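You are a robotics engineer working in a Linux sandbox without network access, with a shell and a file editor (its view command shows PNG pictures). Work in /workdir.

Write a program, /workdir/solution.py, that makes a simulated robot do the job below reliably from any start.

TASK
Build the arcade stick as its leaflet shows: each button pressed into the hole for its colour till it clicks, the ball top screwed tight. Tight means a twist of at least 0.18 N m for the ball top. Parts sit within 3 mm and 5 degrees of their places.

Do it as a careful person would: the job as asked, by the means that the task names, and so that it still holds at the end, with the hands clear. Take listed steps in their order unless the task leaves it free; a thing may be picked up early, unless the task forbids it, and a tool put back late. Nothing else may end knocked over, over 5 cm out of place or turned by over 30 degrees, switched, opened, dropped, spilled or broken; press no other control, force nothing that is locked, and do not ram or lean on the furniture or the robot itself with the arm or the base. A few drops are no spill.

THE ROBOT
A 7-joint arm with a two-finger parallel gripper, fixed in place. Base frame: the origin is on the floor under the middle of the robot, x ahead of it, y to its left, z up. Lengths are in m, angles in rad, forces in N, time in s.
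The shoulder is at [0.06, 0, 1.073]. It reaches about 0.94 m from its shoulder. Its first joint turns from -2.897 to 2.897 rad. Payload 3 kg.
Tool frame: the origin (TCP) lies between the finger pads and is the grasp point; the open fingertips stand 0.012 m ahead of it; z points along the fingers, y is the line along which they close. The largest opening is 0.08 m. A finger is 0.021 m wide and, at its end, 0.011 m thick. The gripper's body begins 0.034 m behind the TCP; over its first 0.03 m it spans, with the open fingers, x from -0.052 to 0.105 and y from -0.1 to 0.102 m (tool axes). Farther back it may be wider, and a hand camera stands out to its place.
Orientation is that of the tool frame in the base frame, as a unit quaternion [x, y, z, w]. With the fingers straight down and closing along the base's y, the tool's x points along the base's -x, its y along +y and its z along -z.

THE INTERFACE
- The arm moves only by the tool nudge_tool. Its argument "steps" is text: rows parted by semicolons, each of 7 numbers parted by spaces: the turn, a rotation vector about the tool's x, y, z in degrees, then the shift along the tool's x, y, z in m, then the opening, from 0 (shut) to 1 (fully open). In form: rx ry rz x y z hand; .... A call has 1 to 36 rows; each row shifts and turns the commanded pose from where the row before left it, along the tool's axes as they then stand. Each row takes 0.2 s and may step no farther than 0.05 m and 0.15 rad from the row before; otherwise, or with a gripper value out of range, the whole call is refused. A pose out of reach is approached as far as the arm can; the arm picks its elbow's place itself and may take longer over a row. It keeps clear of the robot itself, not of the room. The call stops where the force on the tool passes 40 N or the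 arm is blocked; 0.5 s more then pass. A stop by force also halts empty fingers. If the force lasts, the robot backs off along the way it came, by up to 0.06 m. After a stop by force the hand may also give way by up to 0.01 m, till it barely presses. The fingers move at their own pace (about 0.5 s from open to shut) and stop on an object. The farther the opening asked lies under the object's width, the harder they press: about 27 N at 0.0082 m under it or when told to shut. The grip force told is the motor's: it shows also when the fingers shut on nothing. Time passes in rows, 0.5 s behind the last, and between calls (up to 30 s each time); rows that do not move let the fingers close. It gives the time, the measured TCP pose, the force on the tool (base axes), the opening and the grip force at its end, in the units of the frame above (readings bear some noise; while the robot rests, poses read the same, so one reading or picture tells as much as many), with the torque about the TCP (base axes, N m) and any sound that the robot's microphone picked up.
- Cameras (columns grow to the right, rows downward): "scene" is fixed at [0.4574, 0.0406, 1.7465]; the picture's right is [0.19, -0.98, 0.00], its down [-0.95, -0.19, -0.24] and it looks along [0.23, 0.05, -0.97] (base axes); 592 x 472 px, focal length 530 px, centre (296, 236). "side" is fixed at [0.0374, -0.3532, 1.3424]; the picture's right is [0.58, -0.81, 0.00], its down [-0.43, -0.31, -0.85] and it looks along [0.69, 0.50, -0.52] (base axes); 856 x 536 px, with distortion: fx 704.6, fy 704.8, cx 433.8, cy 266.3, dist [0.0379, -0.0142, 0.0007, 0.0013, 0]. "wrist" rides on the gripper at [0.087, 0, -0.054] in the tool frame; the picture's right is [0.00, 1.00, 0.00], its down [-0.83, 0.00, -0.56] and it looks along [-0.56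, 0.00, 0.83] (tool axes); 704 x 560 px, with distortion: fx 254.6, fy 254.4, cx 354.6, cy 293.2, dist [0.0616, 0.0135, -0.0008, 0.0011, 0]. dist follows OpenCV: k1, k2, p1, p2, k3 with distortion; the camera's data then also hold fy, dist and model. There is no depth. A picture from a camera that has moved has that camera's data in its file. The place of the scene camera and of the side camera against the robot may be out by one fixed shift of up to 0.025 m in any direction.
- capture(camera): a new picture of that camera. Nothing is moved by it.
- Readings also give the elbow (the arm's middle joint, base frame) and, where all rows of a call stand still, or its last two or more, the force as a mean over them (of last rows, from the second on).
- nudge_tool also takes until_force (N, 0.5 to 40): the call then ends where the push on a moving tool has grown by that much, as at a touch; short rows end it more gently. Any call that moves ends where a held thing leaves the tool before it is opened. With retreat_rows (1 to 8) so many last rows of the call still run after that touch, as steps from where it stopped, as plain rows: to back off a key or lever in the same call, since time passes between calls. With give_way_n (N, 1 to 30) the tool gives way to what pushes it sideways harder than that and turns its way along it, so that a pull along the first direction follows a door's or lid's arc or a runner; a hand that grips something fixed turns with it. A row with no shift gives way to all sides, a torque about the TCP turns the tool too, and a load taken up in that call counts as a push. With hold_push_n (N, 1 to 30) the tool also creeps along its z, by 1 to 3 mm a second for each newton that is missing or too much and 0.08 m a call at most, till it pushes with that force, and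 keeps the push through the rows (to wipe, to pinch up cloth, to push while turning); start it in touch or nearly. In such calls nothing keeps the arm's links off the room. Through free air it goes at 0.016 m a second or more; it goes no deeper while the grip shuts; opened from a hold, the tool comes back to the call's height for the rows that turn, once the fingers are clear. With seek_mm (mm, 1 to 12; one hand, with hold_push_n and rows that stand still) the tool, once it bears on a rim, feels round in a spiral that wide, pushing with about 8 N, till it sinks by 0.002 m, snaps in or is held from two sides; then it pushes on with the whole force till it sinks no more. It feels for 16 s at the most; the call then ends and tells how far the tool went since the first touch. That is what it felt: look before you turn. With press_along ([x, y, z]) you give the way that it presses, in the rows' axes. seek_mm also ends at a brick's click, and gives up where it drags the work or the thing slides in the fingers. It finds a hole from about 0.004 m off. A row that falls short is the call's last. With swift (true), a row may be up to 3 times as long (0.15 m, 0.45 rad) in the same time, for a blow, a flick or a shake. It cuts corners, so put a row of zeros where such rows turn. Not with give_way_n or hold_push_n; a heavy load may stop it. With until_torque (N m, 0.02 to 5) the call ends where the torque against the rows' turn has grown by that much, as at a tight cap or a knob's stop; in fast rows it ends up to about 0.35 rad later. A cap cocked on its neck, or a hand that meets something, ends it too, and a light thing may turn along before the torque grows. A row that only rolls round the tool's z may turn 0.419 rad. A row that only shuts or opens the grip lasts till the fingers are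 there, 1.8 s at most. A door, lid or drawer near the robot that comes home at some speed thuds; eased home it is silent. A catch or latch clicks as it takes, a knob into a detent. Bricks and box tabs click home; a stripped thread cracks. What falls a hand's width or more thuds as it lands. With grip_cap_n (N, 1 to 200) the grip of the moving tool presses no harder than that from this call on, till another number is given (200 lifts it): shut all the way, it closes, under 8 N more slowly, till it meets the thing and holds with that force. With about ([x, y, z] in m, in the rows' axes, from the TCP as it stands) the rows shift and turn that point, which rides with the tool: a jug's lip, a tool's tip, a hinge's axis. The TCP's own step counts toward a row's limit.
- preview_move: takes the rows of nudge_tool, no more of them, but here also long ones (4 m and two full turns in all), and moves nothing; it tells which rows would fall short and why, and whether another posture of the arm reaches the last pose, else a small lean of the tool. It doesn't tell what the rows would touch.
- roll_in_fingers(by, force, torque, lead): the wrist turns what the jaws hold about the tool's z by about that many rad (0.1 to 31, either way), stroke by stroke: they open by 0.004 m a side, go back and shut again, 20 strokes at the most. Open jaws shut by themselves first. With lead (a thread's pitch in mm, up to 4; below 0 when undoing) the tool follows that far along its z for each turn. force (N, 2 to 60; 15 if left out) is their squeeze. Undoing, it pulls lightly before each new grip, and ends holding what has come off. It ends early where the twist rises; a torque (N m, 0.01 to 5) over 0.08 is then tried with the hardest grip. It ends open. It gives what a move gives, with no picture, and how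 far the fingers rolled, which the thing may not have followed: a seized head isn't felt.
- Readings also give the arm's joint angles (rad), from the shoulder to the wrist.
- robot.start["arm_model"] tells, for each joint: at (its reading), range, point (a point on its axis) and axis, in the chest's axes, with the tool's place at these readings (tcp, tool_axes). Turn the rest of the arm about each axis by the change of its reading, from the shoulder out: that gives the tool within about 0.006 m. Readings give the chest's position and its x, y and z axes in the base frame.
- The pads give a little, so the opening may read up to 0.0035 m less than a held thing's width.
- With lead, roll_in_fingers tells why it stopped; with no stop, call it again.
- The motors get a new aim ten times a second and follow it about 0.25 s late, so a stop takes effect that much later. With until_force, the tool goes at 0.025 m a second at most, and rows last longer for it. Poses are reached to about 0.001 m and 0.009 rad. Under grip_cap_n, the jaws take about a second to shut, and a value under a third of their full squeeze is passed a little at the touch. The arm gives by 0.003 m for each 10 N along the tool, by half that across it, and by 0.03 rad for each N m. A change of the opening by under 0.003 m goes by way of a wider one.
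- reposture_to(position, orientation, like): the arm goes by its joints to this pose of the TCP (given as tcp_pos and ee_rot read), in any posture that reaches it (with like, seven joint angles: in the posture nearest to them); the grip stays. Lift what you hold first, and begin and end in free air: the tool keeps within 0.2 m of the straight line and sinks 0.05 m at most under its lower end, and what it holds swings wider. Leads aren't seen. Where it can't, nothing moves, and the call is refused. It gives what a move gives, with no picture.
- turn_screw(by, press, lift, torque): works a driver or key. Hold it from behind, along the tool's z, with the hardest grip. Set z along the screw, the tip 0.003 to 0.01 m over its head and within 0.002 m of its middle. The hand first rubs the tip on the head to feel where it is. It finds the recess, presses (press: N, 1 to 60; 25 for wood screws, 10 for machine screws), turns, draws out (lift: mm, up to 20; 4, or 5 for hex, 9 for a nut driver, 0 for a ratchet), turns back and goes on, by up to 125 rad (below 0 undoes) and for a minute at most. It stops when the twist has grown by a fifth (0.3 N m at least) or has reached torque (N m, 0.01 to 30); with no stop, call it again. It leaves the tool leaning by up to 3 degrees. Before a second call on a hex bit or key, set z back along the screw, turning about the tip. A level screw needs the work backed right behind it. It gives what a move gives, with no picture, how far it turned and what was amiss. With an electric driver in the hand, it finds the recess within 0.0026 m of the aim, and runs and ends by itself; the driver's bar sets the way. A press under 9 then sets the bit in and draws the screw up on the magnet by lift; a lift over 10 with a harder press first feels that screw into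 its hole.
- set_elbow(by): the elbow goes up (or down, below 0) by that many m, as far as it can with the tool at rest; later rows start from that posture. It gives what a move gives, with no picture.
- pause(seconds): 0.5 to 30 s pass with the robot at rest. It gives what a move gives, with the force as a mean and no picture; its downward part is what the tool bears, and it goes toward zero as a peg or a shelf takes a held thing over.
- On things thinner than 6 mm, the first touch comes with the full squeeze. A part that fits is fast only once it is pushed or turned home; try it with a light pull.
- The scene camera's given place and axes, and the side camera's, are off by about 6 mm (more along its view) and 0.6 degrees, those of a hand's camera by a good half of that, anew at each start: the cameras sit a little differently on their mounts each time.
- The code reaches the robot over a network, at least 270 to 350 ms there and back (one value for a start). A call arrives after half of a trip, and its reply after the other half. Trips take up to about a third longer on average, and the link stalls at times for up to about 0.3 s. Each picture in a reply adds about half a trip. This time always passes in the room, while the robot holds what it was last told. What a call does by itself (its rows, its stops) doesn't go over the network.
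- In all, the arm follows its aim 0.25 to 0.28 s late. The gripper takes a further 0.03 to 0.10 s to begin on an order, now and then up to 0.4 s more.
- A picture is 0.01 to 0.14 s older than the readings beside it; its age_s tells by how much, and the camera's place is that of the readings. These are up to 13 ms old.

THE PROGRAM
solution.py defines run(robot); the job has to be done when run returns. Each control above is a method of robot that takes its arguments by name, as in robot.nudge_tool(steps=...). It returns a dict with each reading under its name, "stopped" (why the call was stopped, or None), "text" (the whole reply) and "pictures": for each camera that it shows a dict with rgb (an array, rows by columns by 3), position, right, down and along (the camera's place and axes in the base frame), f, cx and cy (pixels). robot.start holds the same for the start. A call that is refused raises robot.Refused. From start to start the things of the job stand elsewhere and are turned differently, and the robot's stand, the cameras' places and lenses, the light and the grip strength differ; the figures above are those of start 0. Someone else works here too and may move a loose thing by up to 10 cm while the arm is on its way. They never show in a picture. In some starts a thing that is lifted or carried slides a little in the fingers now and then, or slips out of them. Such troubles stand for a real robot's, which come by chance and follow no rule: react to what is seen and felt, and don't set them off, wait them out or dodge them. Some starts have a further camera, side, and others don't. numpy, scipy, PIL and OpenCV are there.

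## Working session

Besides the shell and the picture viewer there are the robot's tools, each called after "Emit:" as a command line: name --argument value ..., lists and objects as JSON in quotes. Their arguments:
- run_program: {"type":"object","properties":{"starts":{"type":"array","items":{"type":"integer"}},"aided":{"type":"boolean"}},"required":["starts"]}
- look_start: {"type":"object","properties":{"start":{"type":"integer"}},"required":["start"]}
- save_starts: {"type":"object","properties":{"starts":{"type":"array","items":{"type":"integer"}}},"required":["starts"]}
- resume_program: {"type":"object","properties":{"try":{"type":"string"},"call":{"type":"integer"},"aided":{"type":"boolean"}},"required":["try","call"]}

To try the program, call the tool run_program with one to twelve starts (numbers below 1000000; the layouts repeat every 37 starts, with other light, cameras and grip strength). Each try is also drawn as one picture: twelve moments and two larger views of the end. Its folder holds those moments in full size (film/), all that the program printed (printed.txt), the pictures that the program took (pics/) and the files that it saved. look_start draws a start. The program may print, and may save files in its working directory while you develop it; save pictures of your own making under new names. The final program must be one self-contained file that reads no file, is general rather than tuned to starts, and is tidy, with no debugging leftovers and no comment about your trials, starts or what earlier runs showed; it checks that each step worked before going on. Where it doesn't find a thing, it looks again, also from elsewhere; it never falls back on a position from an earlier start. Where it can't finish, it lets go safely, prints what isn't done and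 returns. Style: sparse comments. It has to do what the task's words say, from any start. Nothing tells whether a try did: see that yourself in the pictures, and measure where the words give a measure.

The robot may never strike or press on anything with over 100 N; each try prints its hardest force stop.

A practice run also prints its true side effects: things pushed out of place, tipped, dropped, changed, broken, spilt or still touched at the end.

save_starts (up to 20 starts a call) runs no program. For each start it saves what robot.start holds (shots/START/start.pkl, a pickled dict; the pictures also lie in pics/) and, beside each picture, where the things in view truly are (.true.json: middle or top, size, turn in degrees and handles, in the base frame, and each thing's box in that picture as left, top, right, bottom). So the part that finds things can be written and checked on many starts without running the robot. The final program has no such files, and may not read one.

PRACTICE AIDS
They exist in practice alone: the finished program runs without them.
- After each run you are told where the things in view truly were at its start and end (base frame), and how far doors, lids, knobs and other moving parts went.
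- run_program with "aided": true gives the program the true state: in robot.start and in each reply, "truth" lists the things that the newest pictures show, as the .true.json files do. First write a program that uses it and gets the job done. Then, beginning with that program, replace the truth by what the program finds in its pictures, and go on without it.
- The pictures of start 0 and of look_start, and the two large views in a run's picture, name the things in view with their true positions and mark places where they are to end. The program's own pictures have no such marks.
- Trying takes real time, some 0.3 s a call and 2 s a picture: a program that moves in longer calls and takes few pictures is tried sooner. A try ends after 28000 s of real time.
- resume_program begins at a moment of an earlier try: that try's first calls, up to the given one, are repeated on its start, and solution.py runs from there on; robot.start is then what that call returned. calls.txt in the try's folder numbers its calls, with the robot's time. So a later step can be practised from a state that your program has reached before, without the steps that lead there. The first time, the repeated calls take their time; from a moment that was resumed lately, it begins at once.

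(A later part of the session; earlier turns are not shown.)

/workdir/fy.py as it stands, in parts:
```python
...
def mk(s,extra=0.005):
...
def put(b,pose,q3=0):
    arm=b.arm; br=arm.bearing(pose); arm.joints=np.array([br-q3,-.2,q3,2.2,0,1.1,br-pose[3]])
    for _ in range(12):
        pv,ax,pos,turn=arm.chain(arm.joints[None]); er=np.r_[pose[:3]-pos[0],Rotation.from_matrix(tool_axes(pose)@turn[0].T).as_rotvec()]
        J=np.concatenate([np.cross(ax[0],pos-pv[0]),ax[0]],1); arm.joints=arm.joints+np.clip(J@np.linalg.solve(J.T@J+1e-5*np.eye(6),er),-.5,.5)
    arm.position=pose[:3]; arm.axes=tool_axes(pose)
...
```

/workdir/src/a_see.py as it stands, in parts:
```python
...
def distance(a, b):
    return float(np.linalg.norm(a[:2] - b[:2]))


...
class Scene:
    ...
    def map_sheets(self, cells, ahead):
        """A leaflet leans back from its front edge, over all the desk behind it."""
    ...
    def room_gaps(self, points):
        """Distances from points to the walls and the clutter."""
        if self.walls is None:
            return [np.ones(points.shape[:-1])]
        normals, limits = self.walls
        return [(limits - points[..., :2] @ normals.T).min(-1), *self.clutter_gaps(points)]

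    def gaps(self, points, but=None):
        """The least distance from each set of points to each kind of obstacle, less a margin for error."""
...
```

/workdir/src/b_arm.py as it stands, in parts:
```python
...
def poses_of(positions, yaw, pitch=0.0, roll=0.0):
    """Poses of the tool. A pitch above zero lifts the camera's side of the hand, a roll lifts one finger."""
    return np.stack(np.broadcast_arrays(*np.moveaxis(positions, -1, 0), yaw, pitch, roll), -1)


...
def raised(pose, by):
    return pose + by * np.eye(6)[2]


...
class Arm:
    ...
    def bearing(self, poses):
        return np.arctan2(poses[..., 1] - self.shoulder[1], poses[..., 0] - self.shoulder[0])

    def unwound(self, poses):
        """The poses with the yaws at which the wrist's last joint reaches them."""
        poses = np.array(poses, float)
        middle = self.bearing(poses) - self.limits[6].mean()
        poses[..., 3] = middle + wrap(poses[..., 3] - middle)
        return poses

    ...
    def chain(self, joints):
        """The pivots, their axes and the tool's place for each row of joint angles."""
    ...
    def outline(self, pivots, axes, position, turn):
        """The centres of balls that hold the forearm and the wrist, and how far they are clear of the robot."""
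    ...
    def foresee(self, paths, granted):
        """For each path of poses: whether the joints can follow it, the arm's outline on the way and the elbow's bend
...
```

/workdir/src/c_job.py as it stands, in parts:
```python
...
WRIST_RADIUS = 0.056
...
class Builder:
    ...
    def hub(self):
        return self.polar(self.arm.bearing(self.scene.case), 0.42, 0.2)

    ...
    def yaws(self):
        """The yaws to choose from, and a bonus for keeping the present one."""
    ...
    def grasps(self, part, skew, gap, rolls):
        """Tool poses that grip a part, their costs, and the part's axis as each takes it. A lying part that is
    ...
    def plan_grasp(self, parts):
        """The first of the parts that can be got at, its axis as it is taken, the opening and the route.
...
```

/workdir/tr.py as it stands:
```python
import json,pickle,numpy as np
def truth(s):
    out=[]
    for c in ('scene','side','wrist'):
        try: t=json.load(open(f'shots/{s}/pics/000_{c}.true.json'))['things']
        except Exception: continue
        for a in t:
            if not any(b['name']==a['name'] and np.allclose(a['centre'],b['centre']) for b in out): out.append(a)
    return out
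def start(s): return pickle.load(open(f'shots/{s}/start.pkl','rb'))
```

```bash
cd /workdir && cat fy.py; cat d8.py | head -30
```

```text
"""offline feasibility with a run's map: fy.py STARTS"""
import sys,pickle,glob,os,time
from tr import truth,start
ns={}
for p in ('a_see','b_arm','c_job'): exec(compile(open(f'/workdir/src/{p}.py').read(),p,'exec'),ns)
globals().update({k:v for k,v in ns.items() if not k.startswith('__')})
np.set_printoptions(suppress=True,precision=1,linewidth=200)
class Fake:
    class Refused(Exception): pass
def mk(s,extra=0.005):
    d=os.path.dirname(sorted(glob.glob(f'runs/*_start{s}/map.pkl'))[-1]); M=pickle.load(open(d+'/map.pkl','rb')); L=s%37
    T=truth(L); r=Fake(); r.start=start(L); b=Builder(r); sc=b.scene
    g=lambda n:[a for a in T if a['name']==n]
    a=g('arcade stick case')[0]; sc.case=np.r_[a['centre'][:2],.7936,np.radians(a['yaw'])]
    w=g('dust washer')[0]; a=(g('peg stand') or [w])[0]; sc.stand=np.r_[a['centre'][:2],.751,np.radians(a['yaw'])]
    sc.grid=Grid(M['corner']+.72,.74,.72,4*MM)
    for k in ('to_mat','to_tall','to_sheet','past_sheet_edge','off_desk'): setattr(sc,k,M[k])
    sc.walls=M['walls'][0],M['walls'][1]+(extra if int(d[5:8])<=28 else 0)
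    sc.loose=[Part(k,np.array(a['centre'])) for k,a in zip(BUTTONS[1:],g('arcade button'))]
    for k,n in (('start','small start button'),('sleeve','shaft sleeve'),('washer','dust washer'),('ball','ball top')):
        a=g(n)[0]; sc.loose.append(Part(k,np.array(a['centre']),UP if a['tilt']<45 or k=='ball' else about_z(np.radians(a['yaw']+90))[:,0]))
    for p in sc.loose: p.confirmed=True
    put(b,b.hub()); return b
def put(b,pose,q3=0):
    arm=b.arm; br=arm.bearing(pose); arm.joints=np.array([br-q3,-.2,q3,2.2,0,1.1,br-pose[3]])
    for _ in range(12):
        pv,ax,pos,turn=arm.chain(arm.joints[None]); er=np.r_[pose[:3]-pos[0],Rotation.from_matrix(tool_axes(pose)@turn[0].T).as_rotvec()]
        J=np.concatenate([np.cross(ax[0],pos-pv[0]),ax[0]],1); arm.joints=arm.joints+np.clip(J@np.linalg.solve(J.T@J+1e-5*np.eye(6),er),-.5,.5)
    arm.position=pose[:3]; arm.axes=tool_axes(pose)
def one(s,q3=0):
    b=mk(s); put(b,raised(b.hub(),.08),q3); sc=b.scene; out='%2d'%s
    for k,_ in STEPS:
        parts=[p for p in sc.loose if p.kind==k]
        if not parts: continue
        g=b.plan_grasp(parts)
        if g:
            part,ax,gap,route=g; m=b.gaps(route[-1:],gap,part)[0]*1000; m[4]=99
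            if m.min()<3: out+=' %s:%d@%.0f(spin %.0f pitch %.0f)'%(k,m.argmin(),m.min(),np.degrees(route[-1][3]-b.arm.bearing(route[-1])),np.degrees(route[-1][4]))
        else: part=parts[0]; out+=' %s:BLOCKED'%k
        sc.loose.remove(part); sc.done+=1
    return out
if __name__=='__main__':
    for a in sys.argv[1:]:
        for q3 in (-.7,0,.7): print(q3,one(int(a),q3),flush=True)
from rp import *
ims=[]
for s in sys.argv[1:]:
    m=pickle.load(open(rdir(s)+'/map.pkl','rb'))
    im=np.zeros((*m['to_mat'].shape,3),np.uint8); im[m['off_desk']<0]=(90,130,170)
    im[m['to_mat']<0]=(200,100,220); im[m['to_tall']<0]=(0,0,255); im[m['to_sheet']<0]=(255,255,255)
    ims.append(np.ascontiguousarray(im[::-1,::-1]))
cv2.imwrite('v/a.png',mont(ims,min(len(ims),4)))
```

```bash
cd /workdir && cat > d14.py <<'EOF'
from fy import *
b=mk(238); sc=b.scene
p=min(sc.loose,key=lambda p:distance(p.centre,np.array([.66,.623]))); sc.loose=[q for q in sc.loose if q.kind in('purple','yellow','ball','sleeve','washer')]
def tr(tag):
    put(b,b.hub()); r=b.plan_grasp([p])
    g=r[3][-1]; print(tag,'gap %.1f'%(r[2]*1e3),g[:3]*1e3,'spin %.0f pitch %.0f roll %.0f'%(np.degrees(g[3]-b.arm.bearing(g)),*np.degrees(g[4:])),b.gaps(g[None],r[2],p)[0]*1e3)
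tr('map')
P=sc.grid.points
for bulge in (0,.004,.008):
    sc.map_sheets((P[...,0]>.69)&(P[...,1]<.58+bulge)&(P[...,1]>.16),np.array([1.,0])); tr('true+%g'%bulge)
EOF
python d14.py
```

```text
map gap 42.0 [662.9 618.4 767.4] spin -113 pitch 20 roll -20 [  4.2 471.3 437.8   1.    1.5  12.9 999.  178.7 419.2  12.9]
true+0 gap 40.0 [657.5 619.5 766.5] spin 179 pitch 45 roll 0 [  4.2 451.7 387.8  -2.8   9.6   0.4 999.  209.4 441.1  18. ]
true+0.004 gap 40.0 [657.5 619.5 766.5] spin 179 pitch 45 roll 0 [  4.2 451.7 387.8  -2.8   9.6   0.4 999.  209.4 441.1  18. ]
true+0.008 gap 40.0 [657.5 619.5 766.5] spin 179 pitch 45 roll 0 [  4.2 451.7 387.8  -2.8   9.6   0.4 999.  209.4 441.1  18. ]
```

```bash
cd /workdir && cat >> d14.py <<'EOF'
sc.map_sheets((P[...,0]>.69)&(P[...,1]<.58)&(P[...,1]>.16),np.array([1.,0]))
print(sc.walls[1]*1e3)
for yaw in (90,-90):
  for pitch in (-15,-10,-5,0,5,10,15):
    g=b.arm.unwound(poses_of(np.array([.66,.623,.7665]),np.radians(yaw),np.radians(pitch))); put(b,b.hub()); put(b,raised(g,.1)); put(b,g)
    a=b.arm; balls,_=a.outline(*a.chain(a.joints[None]))
    print(yaw,pitch,np.minimum(b.gaps(g[None],.04,p)[0]*1e3,99), (np.min(sc.room_gaps(balls)[::3],0)[:,0]-WRIST_RADIUS)*1e3, a.joints[6])
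EOF
python d14.py | tail -15
```

```text
[960.1 698.2 523.8]
90 -15 [ 31.2  99.   99.  -17.8  11.2  21.2  99.   99.   99.   20.3] [ 77.2 155.  412.1 146.6 274.5 345.6  66.3  81.7  97.1] -0.8424090597015018
90 -10 [ 26.2  99.   99.  -15.1  11.9  21.9  99.   99.   99.   30. ] [ 92.3 167.5 412.8 143.3 275.3 348.7  80.7  75.2  80.7] -0.7259668607126464
90 -5 [21.5 99.  99.  -4.7 12.6 22.6 99.  99.  99.  39.8] [ 94.8 165.9 409.9 124.9 261.1 336.9  80.4  64.6  59.7] -0.7824670141316372
90 0 [17.2 99.  99.   5.8 13.5 22.8 99.  99.  99.  49.6] [ 90.1 162.4 410.7 132.7 267.7 341.3  84.2  68.   66.9] -0.765752827381408
90 5 [10.  99.  99.   9.2 12.6 22.  99.  99.  99.  59.2] [ 92.5 164.5 408.7 132.3 267.8 342.4  85.1  67.8  64.5] -0.7580142382624871
90 10 [ 3.3 99.  99.  12.9 11.9 21.  99.  99.  99.  68.8] [ 99.3 170.2 405.  126.7 264.1 340.4  83.7  64.8  56.5] -0.7541472909006286
90 15 [-2.9 99.  99.  16.7 11.2 19.9 99.  99.  99.  72. ] [107.9 177.4 400.6 120.  259.5 337.   80.1  59.9  47.6] -0.7526248858334321
-90 -15 [-51.4  99.   99.   16.7  11.2  19.9  99.   99.   99.   72. ] [107.9 177.4 400.6 120.  259.5 337.   80.1  59.9  47.6] -3.8942331049898553
-90 -10 [-46.7  99.   99.   12.9  11.9  21.   99.   99.   99.   72.7] [ 99.3 170.2 405.  126.7 264.1 340.4  83.7  64.8  56.5] -3.895754536160808
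-90 -5 [-41.1  99.   99.    9.2  12.6  22.   99.   99.   99.   73.6] [ 92.5 164.5 408.7 132.3 267.8 342.4  85.1  67.8  64.4] -3.899621099017974
-90 0 [-34.8  99.   99.    5.8  13.5  22.8  99.   99.   99.   69.8] [ 90.1 162.4 410.7 132.7 267.7 341.3  84.2  68.   66.9] -3.9073616959528663
-90 5 [-30.1  99.   99.   -4.7  12.6  22.6  99.   99.   99.   63.7] [ 94.8 165.9 409.9 124.9 261.1 336.8  80.4  64.6  59.7] -3.9240814478771493
-90 10 [-24.6  99.   99.  -15.1  11.9  21.9  99.   99.   99.   57.6] [ 92.9 167.9 412.1 141.9 274.3 347.8  79.3  73.8  79.1] -3.8740230864484473
-90 15 [-18.5  99.   99.  -17.8  11.2  21.2  99.   99.   99.   51.4] [127.  188.6 440.4 203.9 296.3 347.6 135.  145.2 155.4] -4.012638106907531
```

```bash
cd /workdir && cat >> d14.py <<'EOF'
put(b,b.hub())
goals,costs,axes=b.grasps(p,0,.044,[0]); G=b.gaps(b.arm.unwound(goals),.044,p); ok=G.min(1)>0
print('free',ok.sum(), np.degrees(goals[ok][:,3:5]), p.centre*1e3, np.degrees(b.yaws()[0][:3]))
k=np.argsort(-G.min(1))[:5]; print(np.degrees(goals[k][:,3:5]), np.minimum(G[k]*1e3,99))
EOF
python d14.py | tail -12
```

```text
 [105.    5. ]
 [112.5  -5. ]
 [112.5   0. ]] [661. 623. 753.] [-0.   7.5 15. ]
[[ 97.5   0. ]
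 [105.   -5. ]
 [105.    0. ]
 [ 90.    5. ]
 [105.  -10. ]] [[14.6 99.  99.  13.4 13.5 22.8 99.  99.  99.  53.6]
 [15.3 99.  99.  13.1 12.6 23.7 99.  99.  99.  53.2]
 [12.  99.  99.  18.  13.5 23.2 99.  99.  99.  58.8]
 [10.  99.  99.   9.2 12.6 22.1 99.  99.  99.  59.4]
 [18.8 99.  99.   8.2 11.9 24.1 99.  99.  99.  46.7]]
```

```bash
cd /workdir && cat >> d14.py <<'EOF'
g=b.arm.unwound(goals[k[:1]])
for by_hub in (False,True):
    routes=b.routes(g,by_hub); counts=(3,8,16,8,4) if by_hub else (3,24,4)
    paths=np.concatenate([np.linspace(routes[:,j],routes[:,j+1],n+1,axis=1)[:,1:] for j,n in enumerate(counts)],1)
    able,balls,bend=b.arm.foresee(paths,3); print(able,bend)
    print((np.min(sc.room_gaps(balls)[::3],(0,3))-WRIST_RADIUS)*1e3); print(sc.gaps(balls[:,-1])*1e3)
    print(b.gaps(paths[0,2:-3],.08).min(1)*1e3, b.arm.width)
EOF
python d14.py | tail -10
```

```text
[False] [0.1]
[[340.1 340.1 340.1 329.7 319.4 309.  298.6 288.2 277.9 267.5 257.1 246.7 234.8 220.2 205.6 190.8 176.  161.  145.9 130.5 114.9  99.   82.6  65.7   7.7  -3.1  40.4 -23.   85.7 -91.1   5.4]]
[[ 56.4 340.2 368.3 266.9 211.8 178.8 999.  259.2 269.7 242.6]]
[113.1 124.1 127.4 124.9 122.4 119.9 117.4 115.1 114.6 114.7 117.2 123.5 129.1 118.3 107.7  97.3  87.1  77.2  67.4  57.8  48.6  39.3  28.   17.5  14.6  14.6] 0.0801
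[False] [0.1]
[[340.1 340.1 340.1 340.1 340.1 340.1 340.1 340.1 340.1 340.1 340.1 340.1 340.1 340.1 340.1 340.1 340.1 340.1 340.1 340.1 340.1 340.1 340.1 340.1 340.1 340.1 340.1 309.  277.9 245.7 200.3 154.5
  108.3  63.9  79.1  57.8  67.2  59.9  33.2]]
[[ 84.2 407.1 440.5 239.4 297.6 271.2 999.  351.2 342.4 293.3]]
[113.1 113.1 113.1 113.1 113.1 113.1 113.1 113.1 113.1 114.5 116.1 117.6 119.3 121.1 122.7 124.1 125.6 127.1 128.6 130.2 131.8 132.4 132.4 132.4 130.8 124.9 117.4 110.8 121.1 100.5  68.8  37.1  14.6
  14.6] 0.0801
```

```bash
cd /workdir && sed -n '/^class View/,/^class Grid/p' src/a_see.py; sed -n '/^def solve/,/def visible_edges/p' src/a_see.py
```

```text
class View:
    """A wrist picture with its camera model and the pixels that the hand covers."""

    def __init__(self, picture, tool_position, tool_axes, gap):
        u, _, vt = np.linalg.svd(np.c_[picture["right"], picture["down"], picture["along"]])
        self.given = np.array(picture["position"], float), u @ vt
        self.focal = np.array([picture["f"], picture.get("fy", picture["f"])])
        self.middle = np.array([picture["cx"], picture["cy"]])
        self.dist = np.array(picture.get("dist", np.zeros(5)), float)
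        self.tool_position, self.tool_axes, self.gap = tool_position, tool_axes, gap
        rgb = picture["rgb"].astype(np.float32)
        self.whiteness = cv2.GaussianBlur(rgb.min(2), (0, 0), 0.5)
        self.rgb = cv2.GaussianBlur(rgb, (0, 0), 0.8)

    def aim(self, correction):
        position, axes = self.given
        self.position = position + axes @ correction[:3] + SIGHT_OFFSET
        self.axes = axes @ Rotation.from_rotvec(correction[3:]).as_matrix()

    def prepare(self, correction, white):
        self.aim(correction)
        balanced = self.rgb * (white.mean() / white).astype(np.float32)
        logs = np.log(balanced + 6)
        self.chroma = logs[..., [0, 2]] - logs[..., [1]]
        self.light = balanced.max(2)
        self.warmth = balanced[..., 0] - balanced[..., 2]
        self.neutral = np.linalg.norm(self.chroma, axis=2) < 0.13
        self.wood = np.linalg.norm(self.chroma - 1.25 * WOOD, axis=2) < 0.17
        self.level = np.percentile(self.light[self.wood], 70) if self.wood.mean() > 0.02 else np.median(self.light)
        self.wood &= self.light > 0.25 * self.level
        self.hand = self.cover(self.from_tool(finger_points(self.gap)), 3)
        self.hand[int(self.project(self.from_tool([0.022, 0, -0.034]))[1]):] = True
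        self.hidden, self.panel, self.panel_height = self.hand, self.hand, 0.0

    def from_tool(self, points):
        return self.tool_position + np.asarray(points) @ self.tool_axes.T

    def project(self, points):
        local = (points - self.position) @ self.axes
        xy = np.clip(local[..., :2] / np.maximum(local[..., 2:], 1e-4), -3, 3)
        x, y, r = xy[..., 0], xy[..., 1], (xy ** 2).sum(-1)
        k1, k2, p1, p2, k3 = self.dist
        gain = 1 + np.minimum(r, 4) * (k1 + np.minimum(r, 4) * (k2 + np.minimum(r, 4) * k3))
        bent = np.stack([x * gain + 2 * p1 * x * y + p2 * (r + 2 * x * x),
                         y * gain + 2 * p2 * x * y + p1 * (r + 2 * y * y)], -1)
        return bent * self.focal + self.middle

    def ray(self, pixel):
        normalised = ((np.asarray(pixel, float) - self.middle) / self.focal).reshape(1, 1, 2)
        return unit(self.axes @ np.append(cv2.undistortPoints(normalised, np.eye(3), self.dist).ravel(), 1))

    def on_plane(self, pixel, z):
        ray = self.ray(pixel)
        return self.position + ray * (z - self.position[2]) / min(ray[2], -1e-3)

    def scale(self, point):
        """Pixels to the metre at a point."""
        return self.focal[0] / np.maximum((point - self.position) @ self.axes[:, 2], 0.01)

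    def cover(self, solids, grow=0):
        """The pixels that convex solids, given by points, take up."""
        mask = np.zeros(self.light.shape, np.uint8)
        for points in solids:
            hull = cv2.convexHull(np.round(self.project(points) * 8).astype(np.int32))
            cv2.fillConvexPoly(mask, hull, 1, shift=3)
        return depth_inside(mask == 0) <= grow if grow else mask > 0

    def sample(self, image, points, outside=0.0):
        """An image's values where points (rows x columns x 3) are seen."""
        uv = self.project(points).astype(np.float32)
        return cv2.remap(image.astype(np.float32), uv[..., 0], uv[..., 1], cv2.INTER_LINEAR, borderValue=outside)

    def around(self, points, margin):
        """The piece of this view that shows the points, with the panel counted as hiding what is below it."""
        pixels, size = self.project(points), np.array(self.light.shape[::-1])
        low = np.clip(pixels.min(0) - margin, 0, size - 2).astype(int)
        high = np.clip(pixels.max(0) + margin, low + 2, size).astype(int)
        piece = copy.copy(self)
        piece.middle = self.middle - low
        for name, image in vars(self).items():
            if getattr(image, "shape", ())[:2] == self.light.shape:
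                setattr(piece, name, image[low[1]:high[1], low[0]:high[0]])
        if points[:, 2].max() < self.panel_height:
            piece.hidden = piece.hidden | piece.panel
        return piece

    def whites(self, grid, hidden):
        """A level raster with 1 where the picture is white, -1 where it is not and 0 where it shows nothing."""
        white = self.neutral & (self.light > 0.35 * np.percentile(self.light, 90))
        return self.sample((2.0 * white - 1) * ~hidden, grid.points)

    def mask(self, colour):
        light, hidden = self.light / self.level, self.hidden
        if colour in COLOURS:
            return np.all([self.chroma @ (i, j) > k for i, j, k in COLOURS[colour]], 0) & (light > 0.13) & ~hidden
        cold = self.warmth < 0.095 * self.level if colour == "black" else self.chroma @ unit(WOOD) < 0.17
        coloured = opened(self.mask("teal") | self.mask("purple"), 2)
        return cold & (light < 0.62) & (depth_inside(~coloured) > 3) & ~hidden


class Grid:
def solve(errors, start, scale=0.5, rounds=8):
    """Robust least squares for parameters of the order of millimetres."""
    x = np.array(start, float)
    for _ in range(rounds):
        now = errors(x)
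        slopes = np.array([(errors(x + step) - now) * 100 for step in np.eye(len(x)) * MM / 100])
        weighted = slopes / (1 + (now / max(scale, np.median(np.abs(now)))) ** 2)
        step = np.linalg.solve(weighted @ slopes.T + 0.02 * np.eye(len(x)), weighted @ now)
        x -= step * MM
        if np.abs(step).max() < 0.02:
            break
    return x


def outline_fit(view, part, pose, start):
    """Fits pose(parameters) -> (centre, axis) of a part to the outline of its colour in a picture."""
    shape, directions, x = part.shape, circle(32), np.append(start, 0.0)
    piece = view.around(part.points, 16 * MM * view.scale(part.centre) + 8)
    mask, trust = piece.mask(shape.colour), np.maximum(shape.trust, pose(start)[1][2] < 0.95)
    for slack in (7 * MM, 4 * MM, 2.5 * MM):
        points = shape.at(*pose(x[:-1]))
        blob = mask & piece.cover([points], max(2, slack * piece.scale(part.centre)))
        blob = large_patches(opened(blob, 1), 0.1 * blob.sum())
        if blob.sum() < 10:
            return Part(part.kind, part.centre, part.axis)
        pixels, seen = piece.project(points), (np.argwhere(blob)[:, ::-1] @ directions.T).max(0) + 0.3
        outermost = (pixels @ directions.T).argmax(0)
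        beyond = np.round(pixels[outermost] + 3 * directions).T[::-1]
        weight = trust[outermost] * (1 - map_coordinates(piece.hidden.astype(np.uint8), beyond, order=0, cval=1))

        def errors(x):
            extent = (piece.project(shape.at(*pose(x[:-1]))) @ directions.T).max(0)
            return np.append((extent + x[-1] / MM - seen) * weight, [x[-1] / MM] * 2)

        x = solve(errors, x, 1.0, 4)
    fitted = Part(part.kind, *pose(x[:-1]))
    fitted.match = overlap(piece, mask, fitted)
    return fitted


def looks_dark(view, part, surroundings):
    """Tells a dark part from a shadow, and the washer from the others by its hole."""
    inside = view.cover([part.points]) & ~view.hidden & view.mask(part.shape.colour)
    if not inside.any():
        return False
    light, around = np.percentile(view.light[inside], 30), np.median(view.light[surroundings])
    middle = view.sample(view.mask("grey"), part.centre + np.array([[[0, 0, part.shape.height / 2 - 2 * MM]]]))[0, 0]
    if part.kind == "washer":
        return light < 0.8 * around and middle < 0.5 + 0.6 * (view.panel_height < part.centre[2])
    return light < 0.55 * around and (part.kind == "sleeve" or not part.stands or middle > 0.5)


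def overlap(view, mask, part):
    """How well a part's outline agrees with a mask, up to 1."""
    inside = view.cover([part.points])
    near = view.cover([part.points], max(3, 7 * MM * view.scale(part.centre))) & ~view.hidden
    near &= mask | ~inside | (depth_inside(inside) > 1)
    if part.stands:
        near &= mask | ~inside | view.cover([part.points[part.shape.trust > 0.1]])
    if (inside & near).sum() < 0.3 * inside.sum() or not (mask & inside).any():
        return 0.0
    common = 0.75 * (convex_hull(mask & inside) & near).sum() + 0.25 * (mask & inside).sum()
    return float(common / ((inside | mask) & near).sum())


def ball_hole(view, ball, others):
    """How clearly a picture shows the ball's threaded hole, and the ball's axis if that is the hole."""
    pixels = view.scale(ball.centre)
    piece = view.around(ball.points, 16 * MM * pixels)
    covered = piece.hidden | piece.cover([part.points for part in others])
    sphere = outline_fit(view, Part("sphere", ball.centre), lambda x: (x, UP), ball.centre)
    if pixels < 850 or sphere.match < 0.75 or covered[piece.cover([sphere.points])].any():
        return 0.0, UP
    inside = convex_hull(piece.mask("red") & piece.cover([sphere.points], 1))
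    red = piece.rgb[..., 0] * inside
    darkness = 1 - (red + 5) / (cv2.morphologyEx(red, cv2.MORPH_CLOSE, disc(4.5 * MM * pixels)) + 5)
    darkness = cv2.GaussianBlur(darkness * (depth_inside(inside) > 1), (0, 0), 0.5 * MM * pixels)
    _, deepest, _, pixel = cv2.minMaxLoc(darkness)
    _, labels = cv2.connectedComponents((darkness >= 0.6 * deepest).astype(np.uint8))
    ray = piece.ray(np.argwhere(labels == labels[pixel[::-1]]).mean(0)[::-1])
    aside = np.cross(ray, np.cross(view.position - sphere.centre, ray))
    return deepest, unit(ray * np.sqrt(max((15.5 * MM) ** 2 - aside @ aside, (3 * MM) ** 2)) - aside)


class Scene:
    """What is known of the desk and the things on it."""

    def __init__(self):
        self.correction, self.edge_bias, self.white = np.zeros(6), 0.0, np.ones(3)
        self.desk = USUAL_DESK_HEIGHT
        self.case = self.stand = self.grid = self.walls = self.votes = None
        self.loose, self.sightings, self.case_in_doubt = [], [], False
        self.done, self.may_lie = 0, {"sleeve"}
        self.ball_axis, self.ball_evidence = UP, 0.33

    def prepare(self, view):
        view.prepare(self.correction, self.white)
        return view

    def fitted_parts(self):
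        return [Part(kind, to_world(self.case, local)) for kind, local in STEPS[:self.done]]

    def fitted_solids(self, case):
        return [to_world(case, np.maximum(SHAPES[kind].at(local), [-1, -1, 0])) for kind, local in STEPS[:self.done]]

    def case_solids(self):
        shaft = to_world(self.case, SHAFT + lattice([-0.005, 0.005], [-0.005, 0.005], [0, SHAFT_HEIGHT]))
        return [to_world(self.case, CASE_CORNERS), shaft] + self.fitted_solids(self.case)

    def visible_edges(self, view, case, hidden):
```

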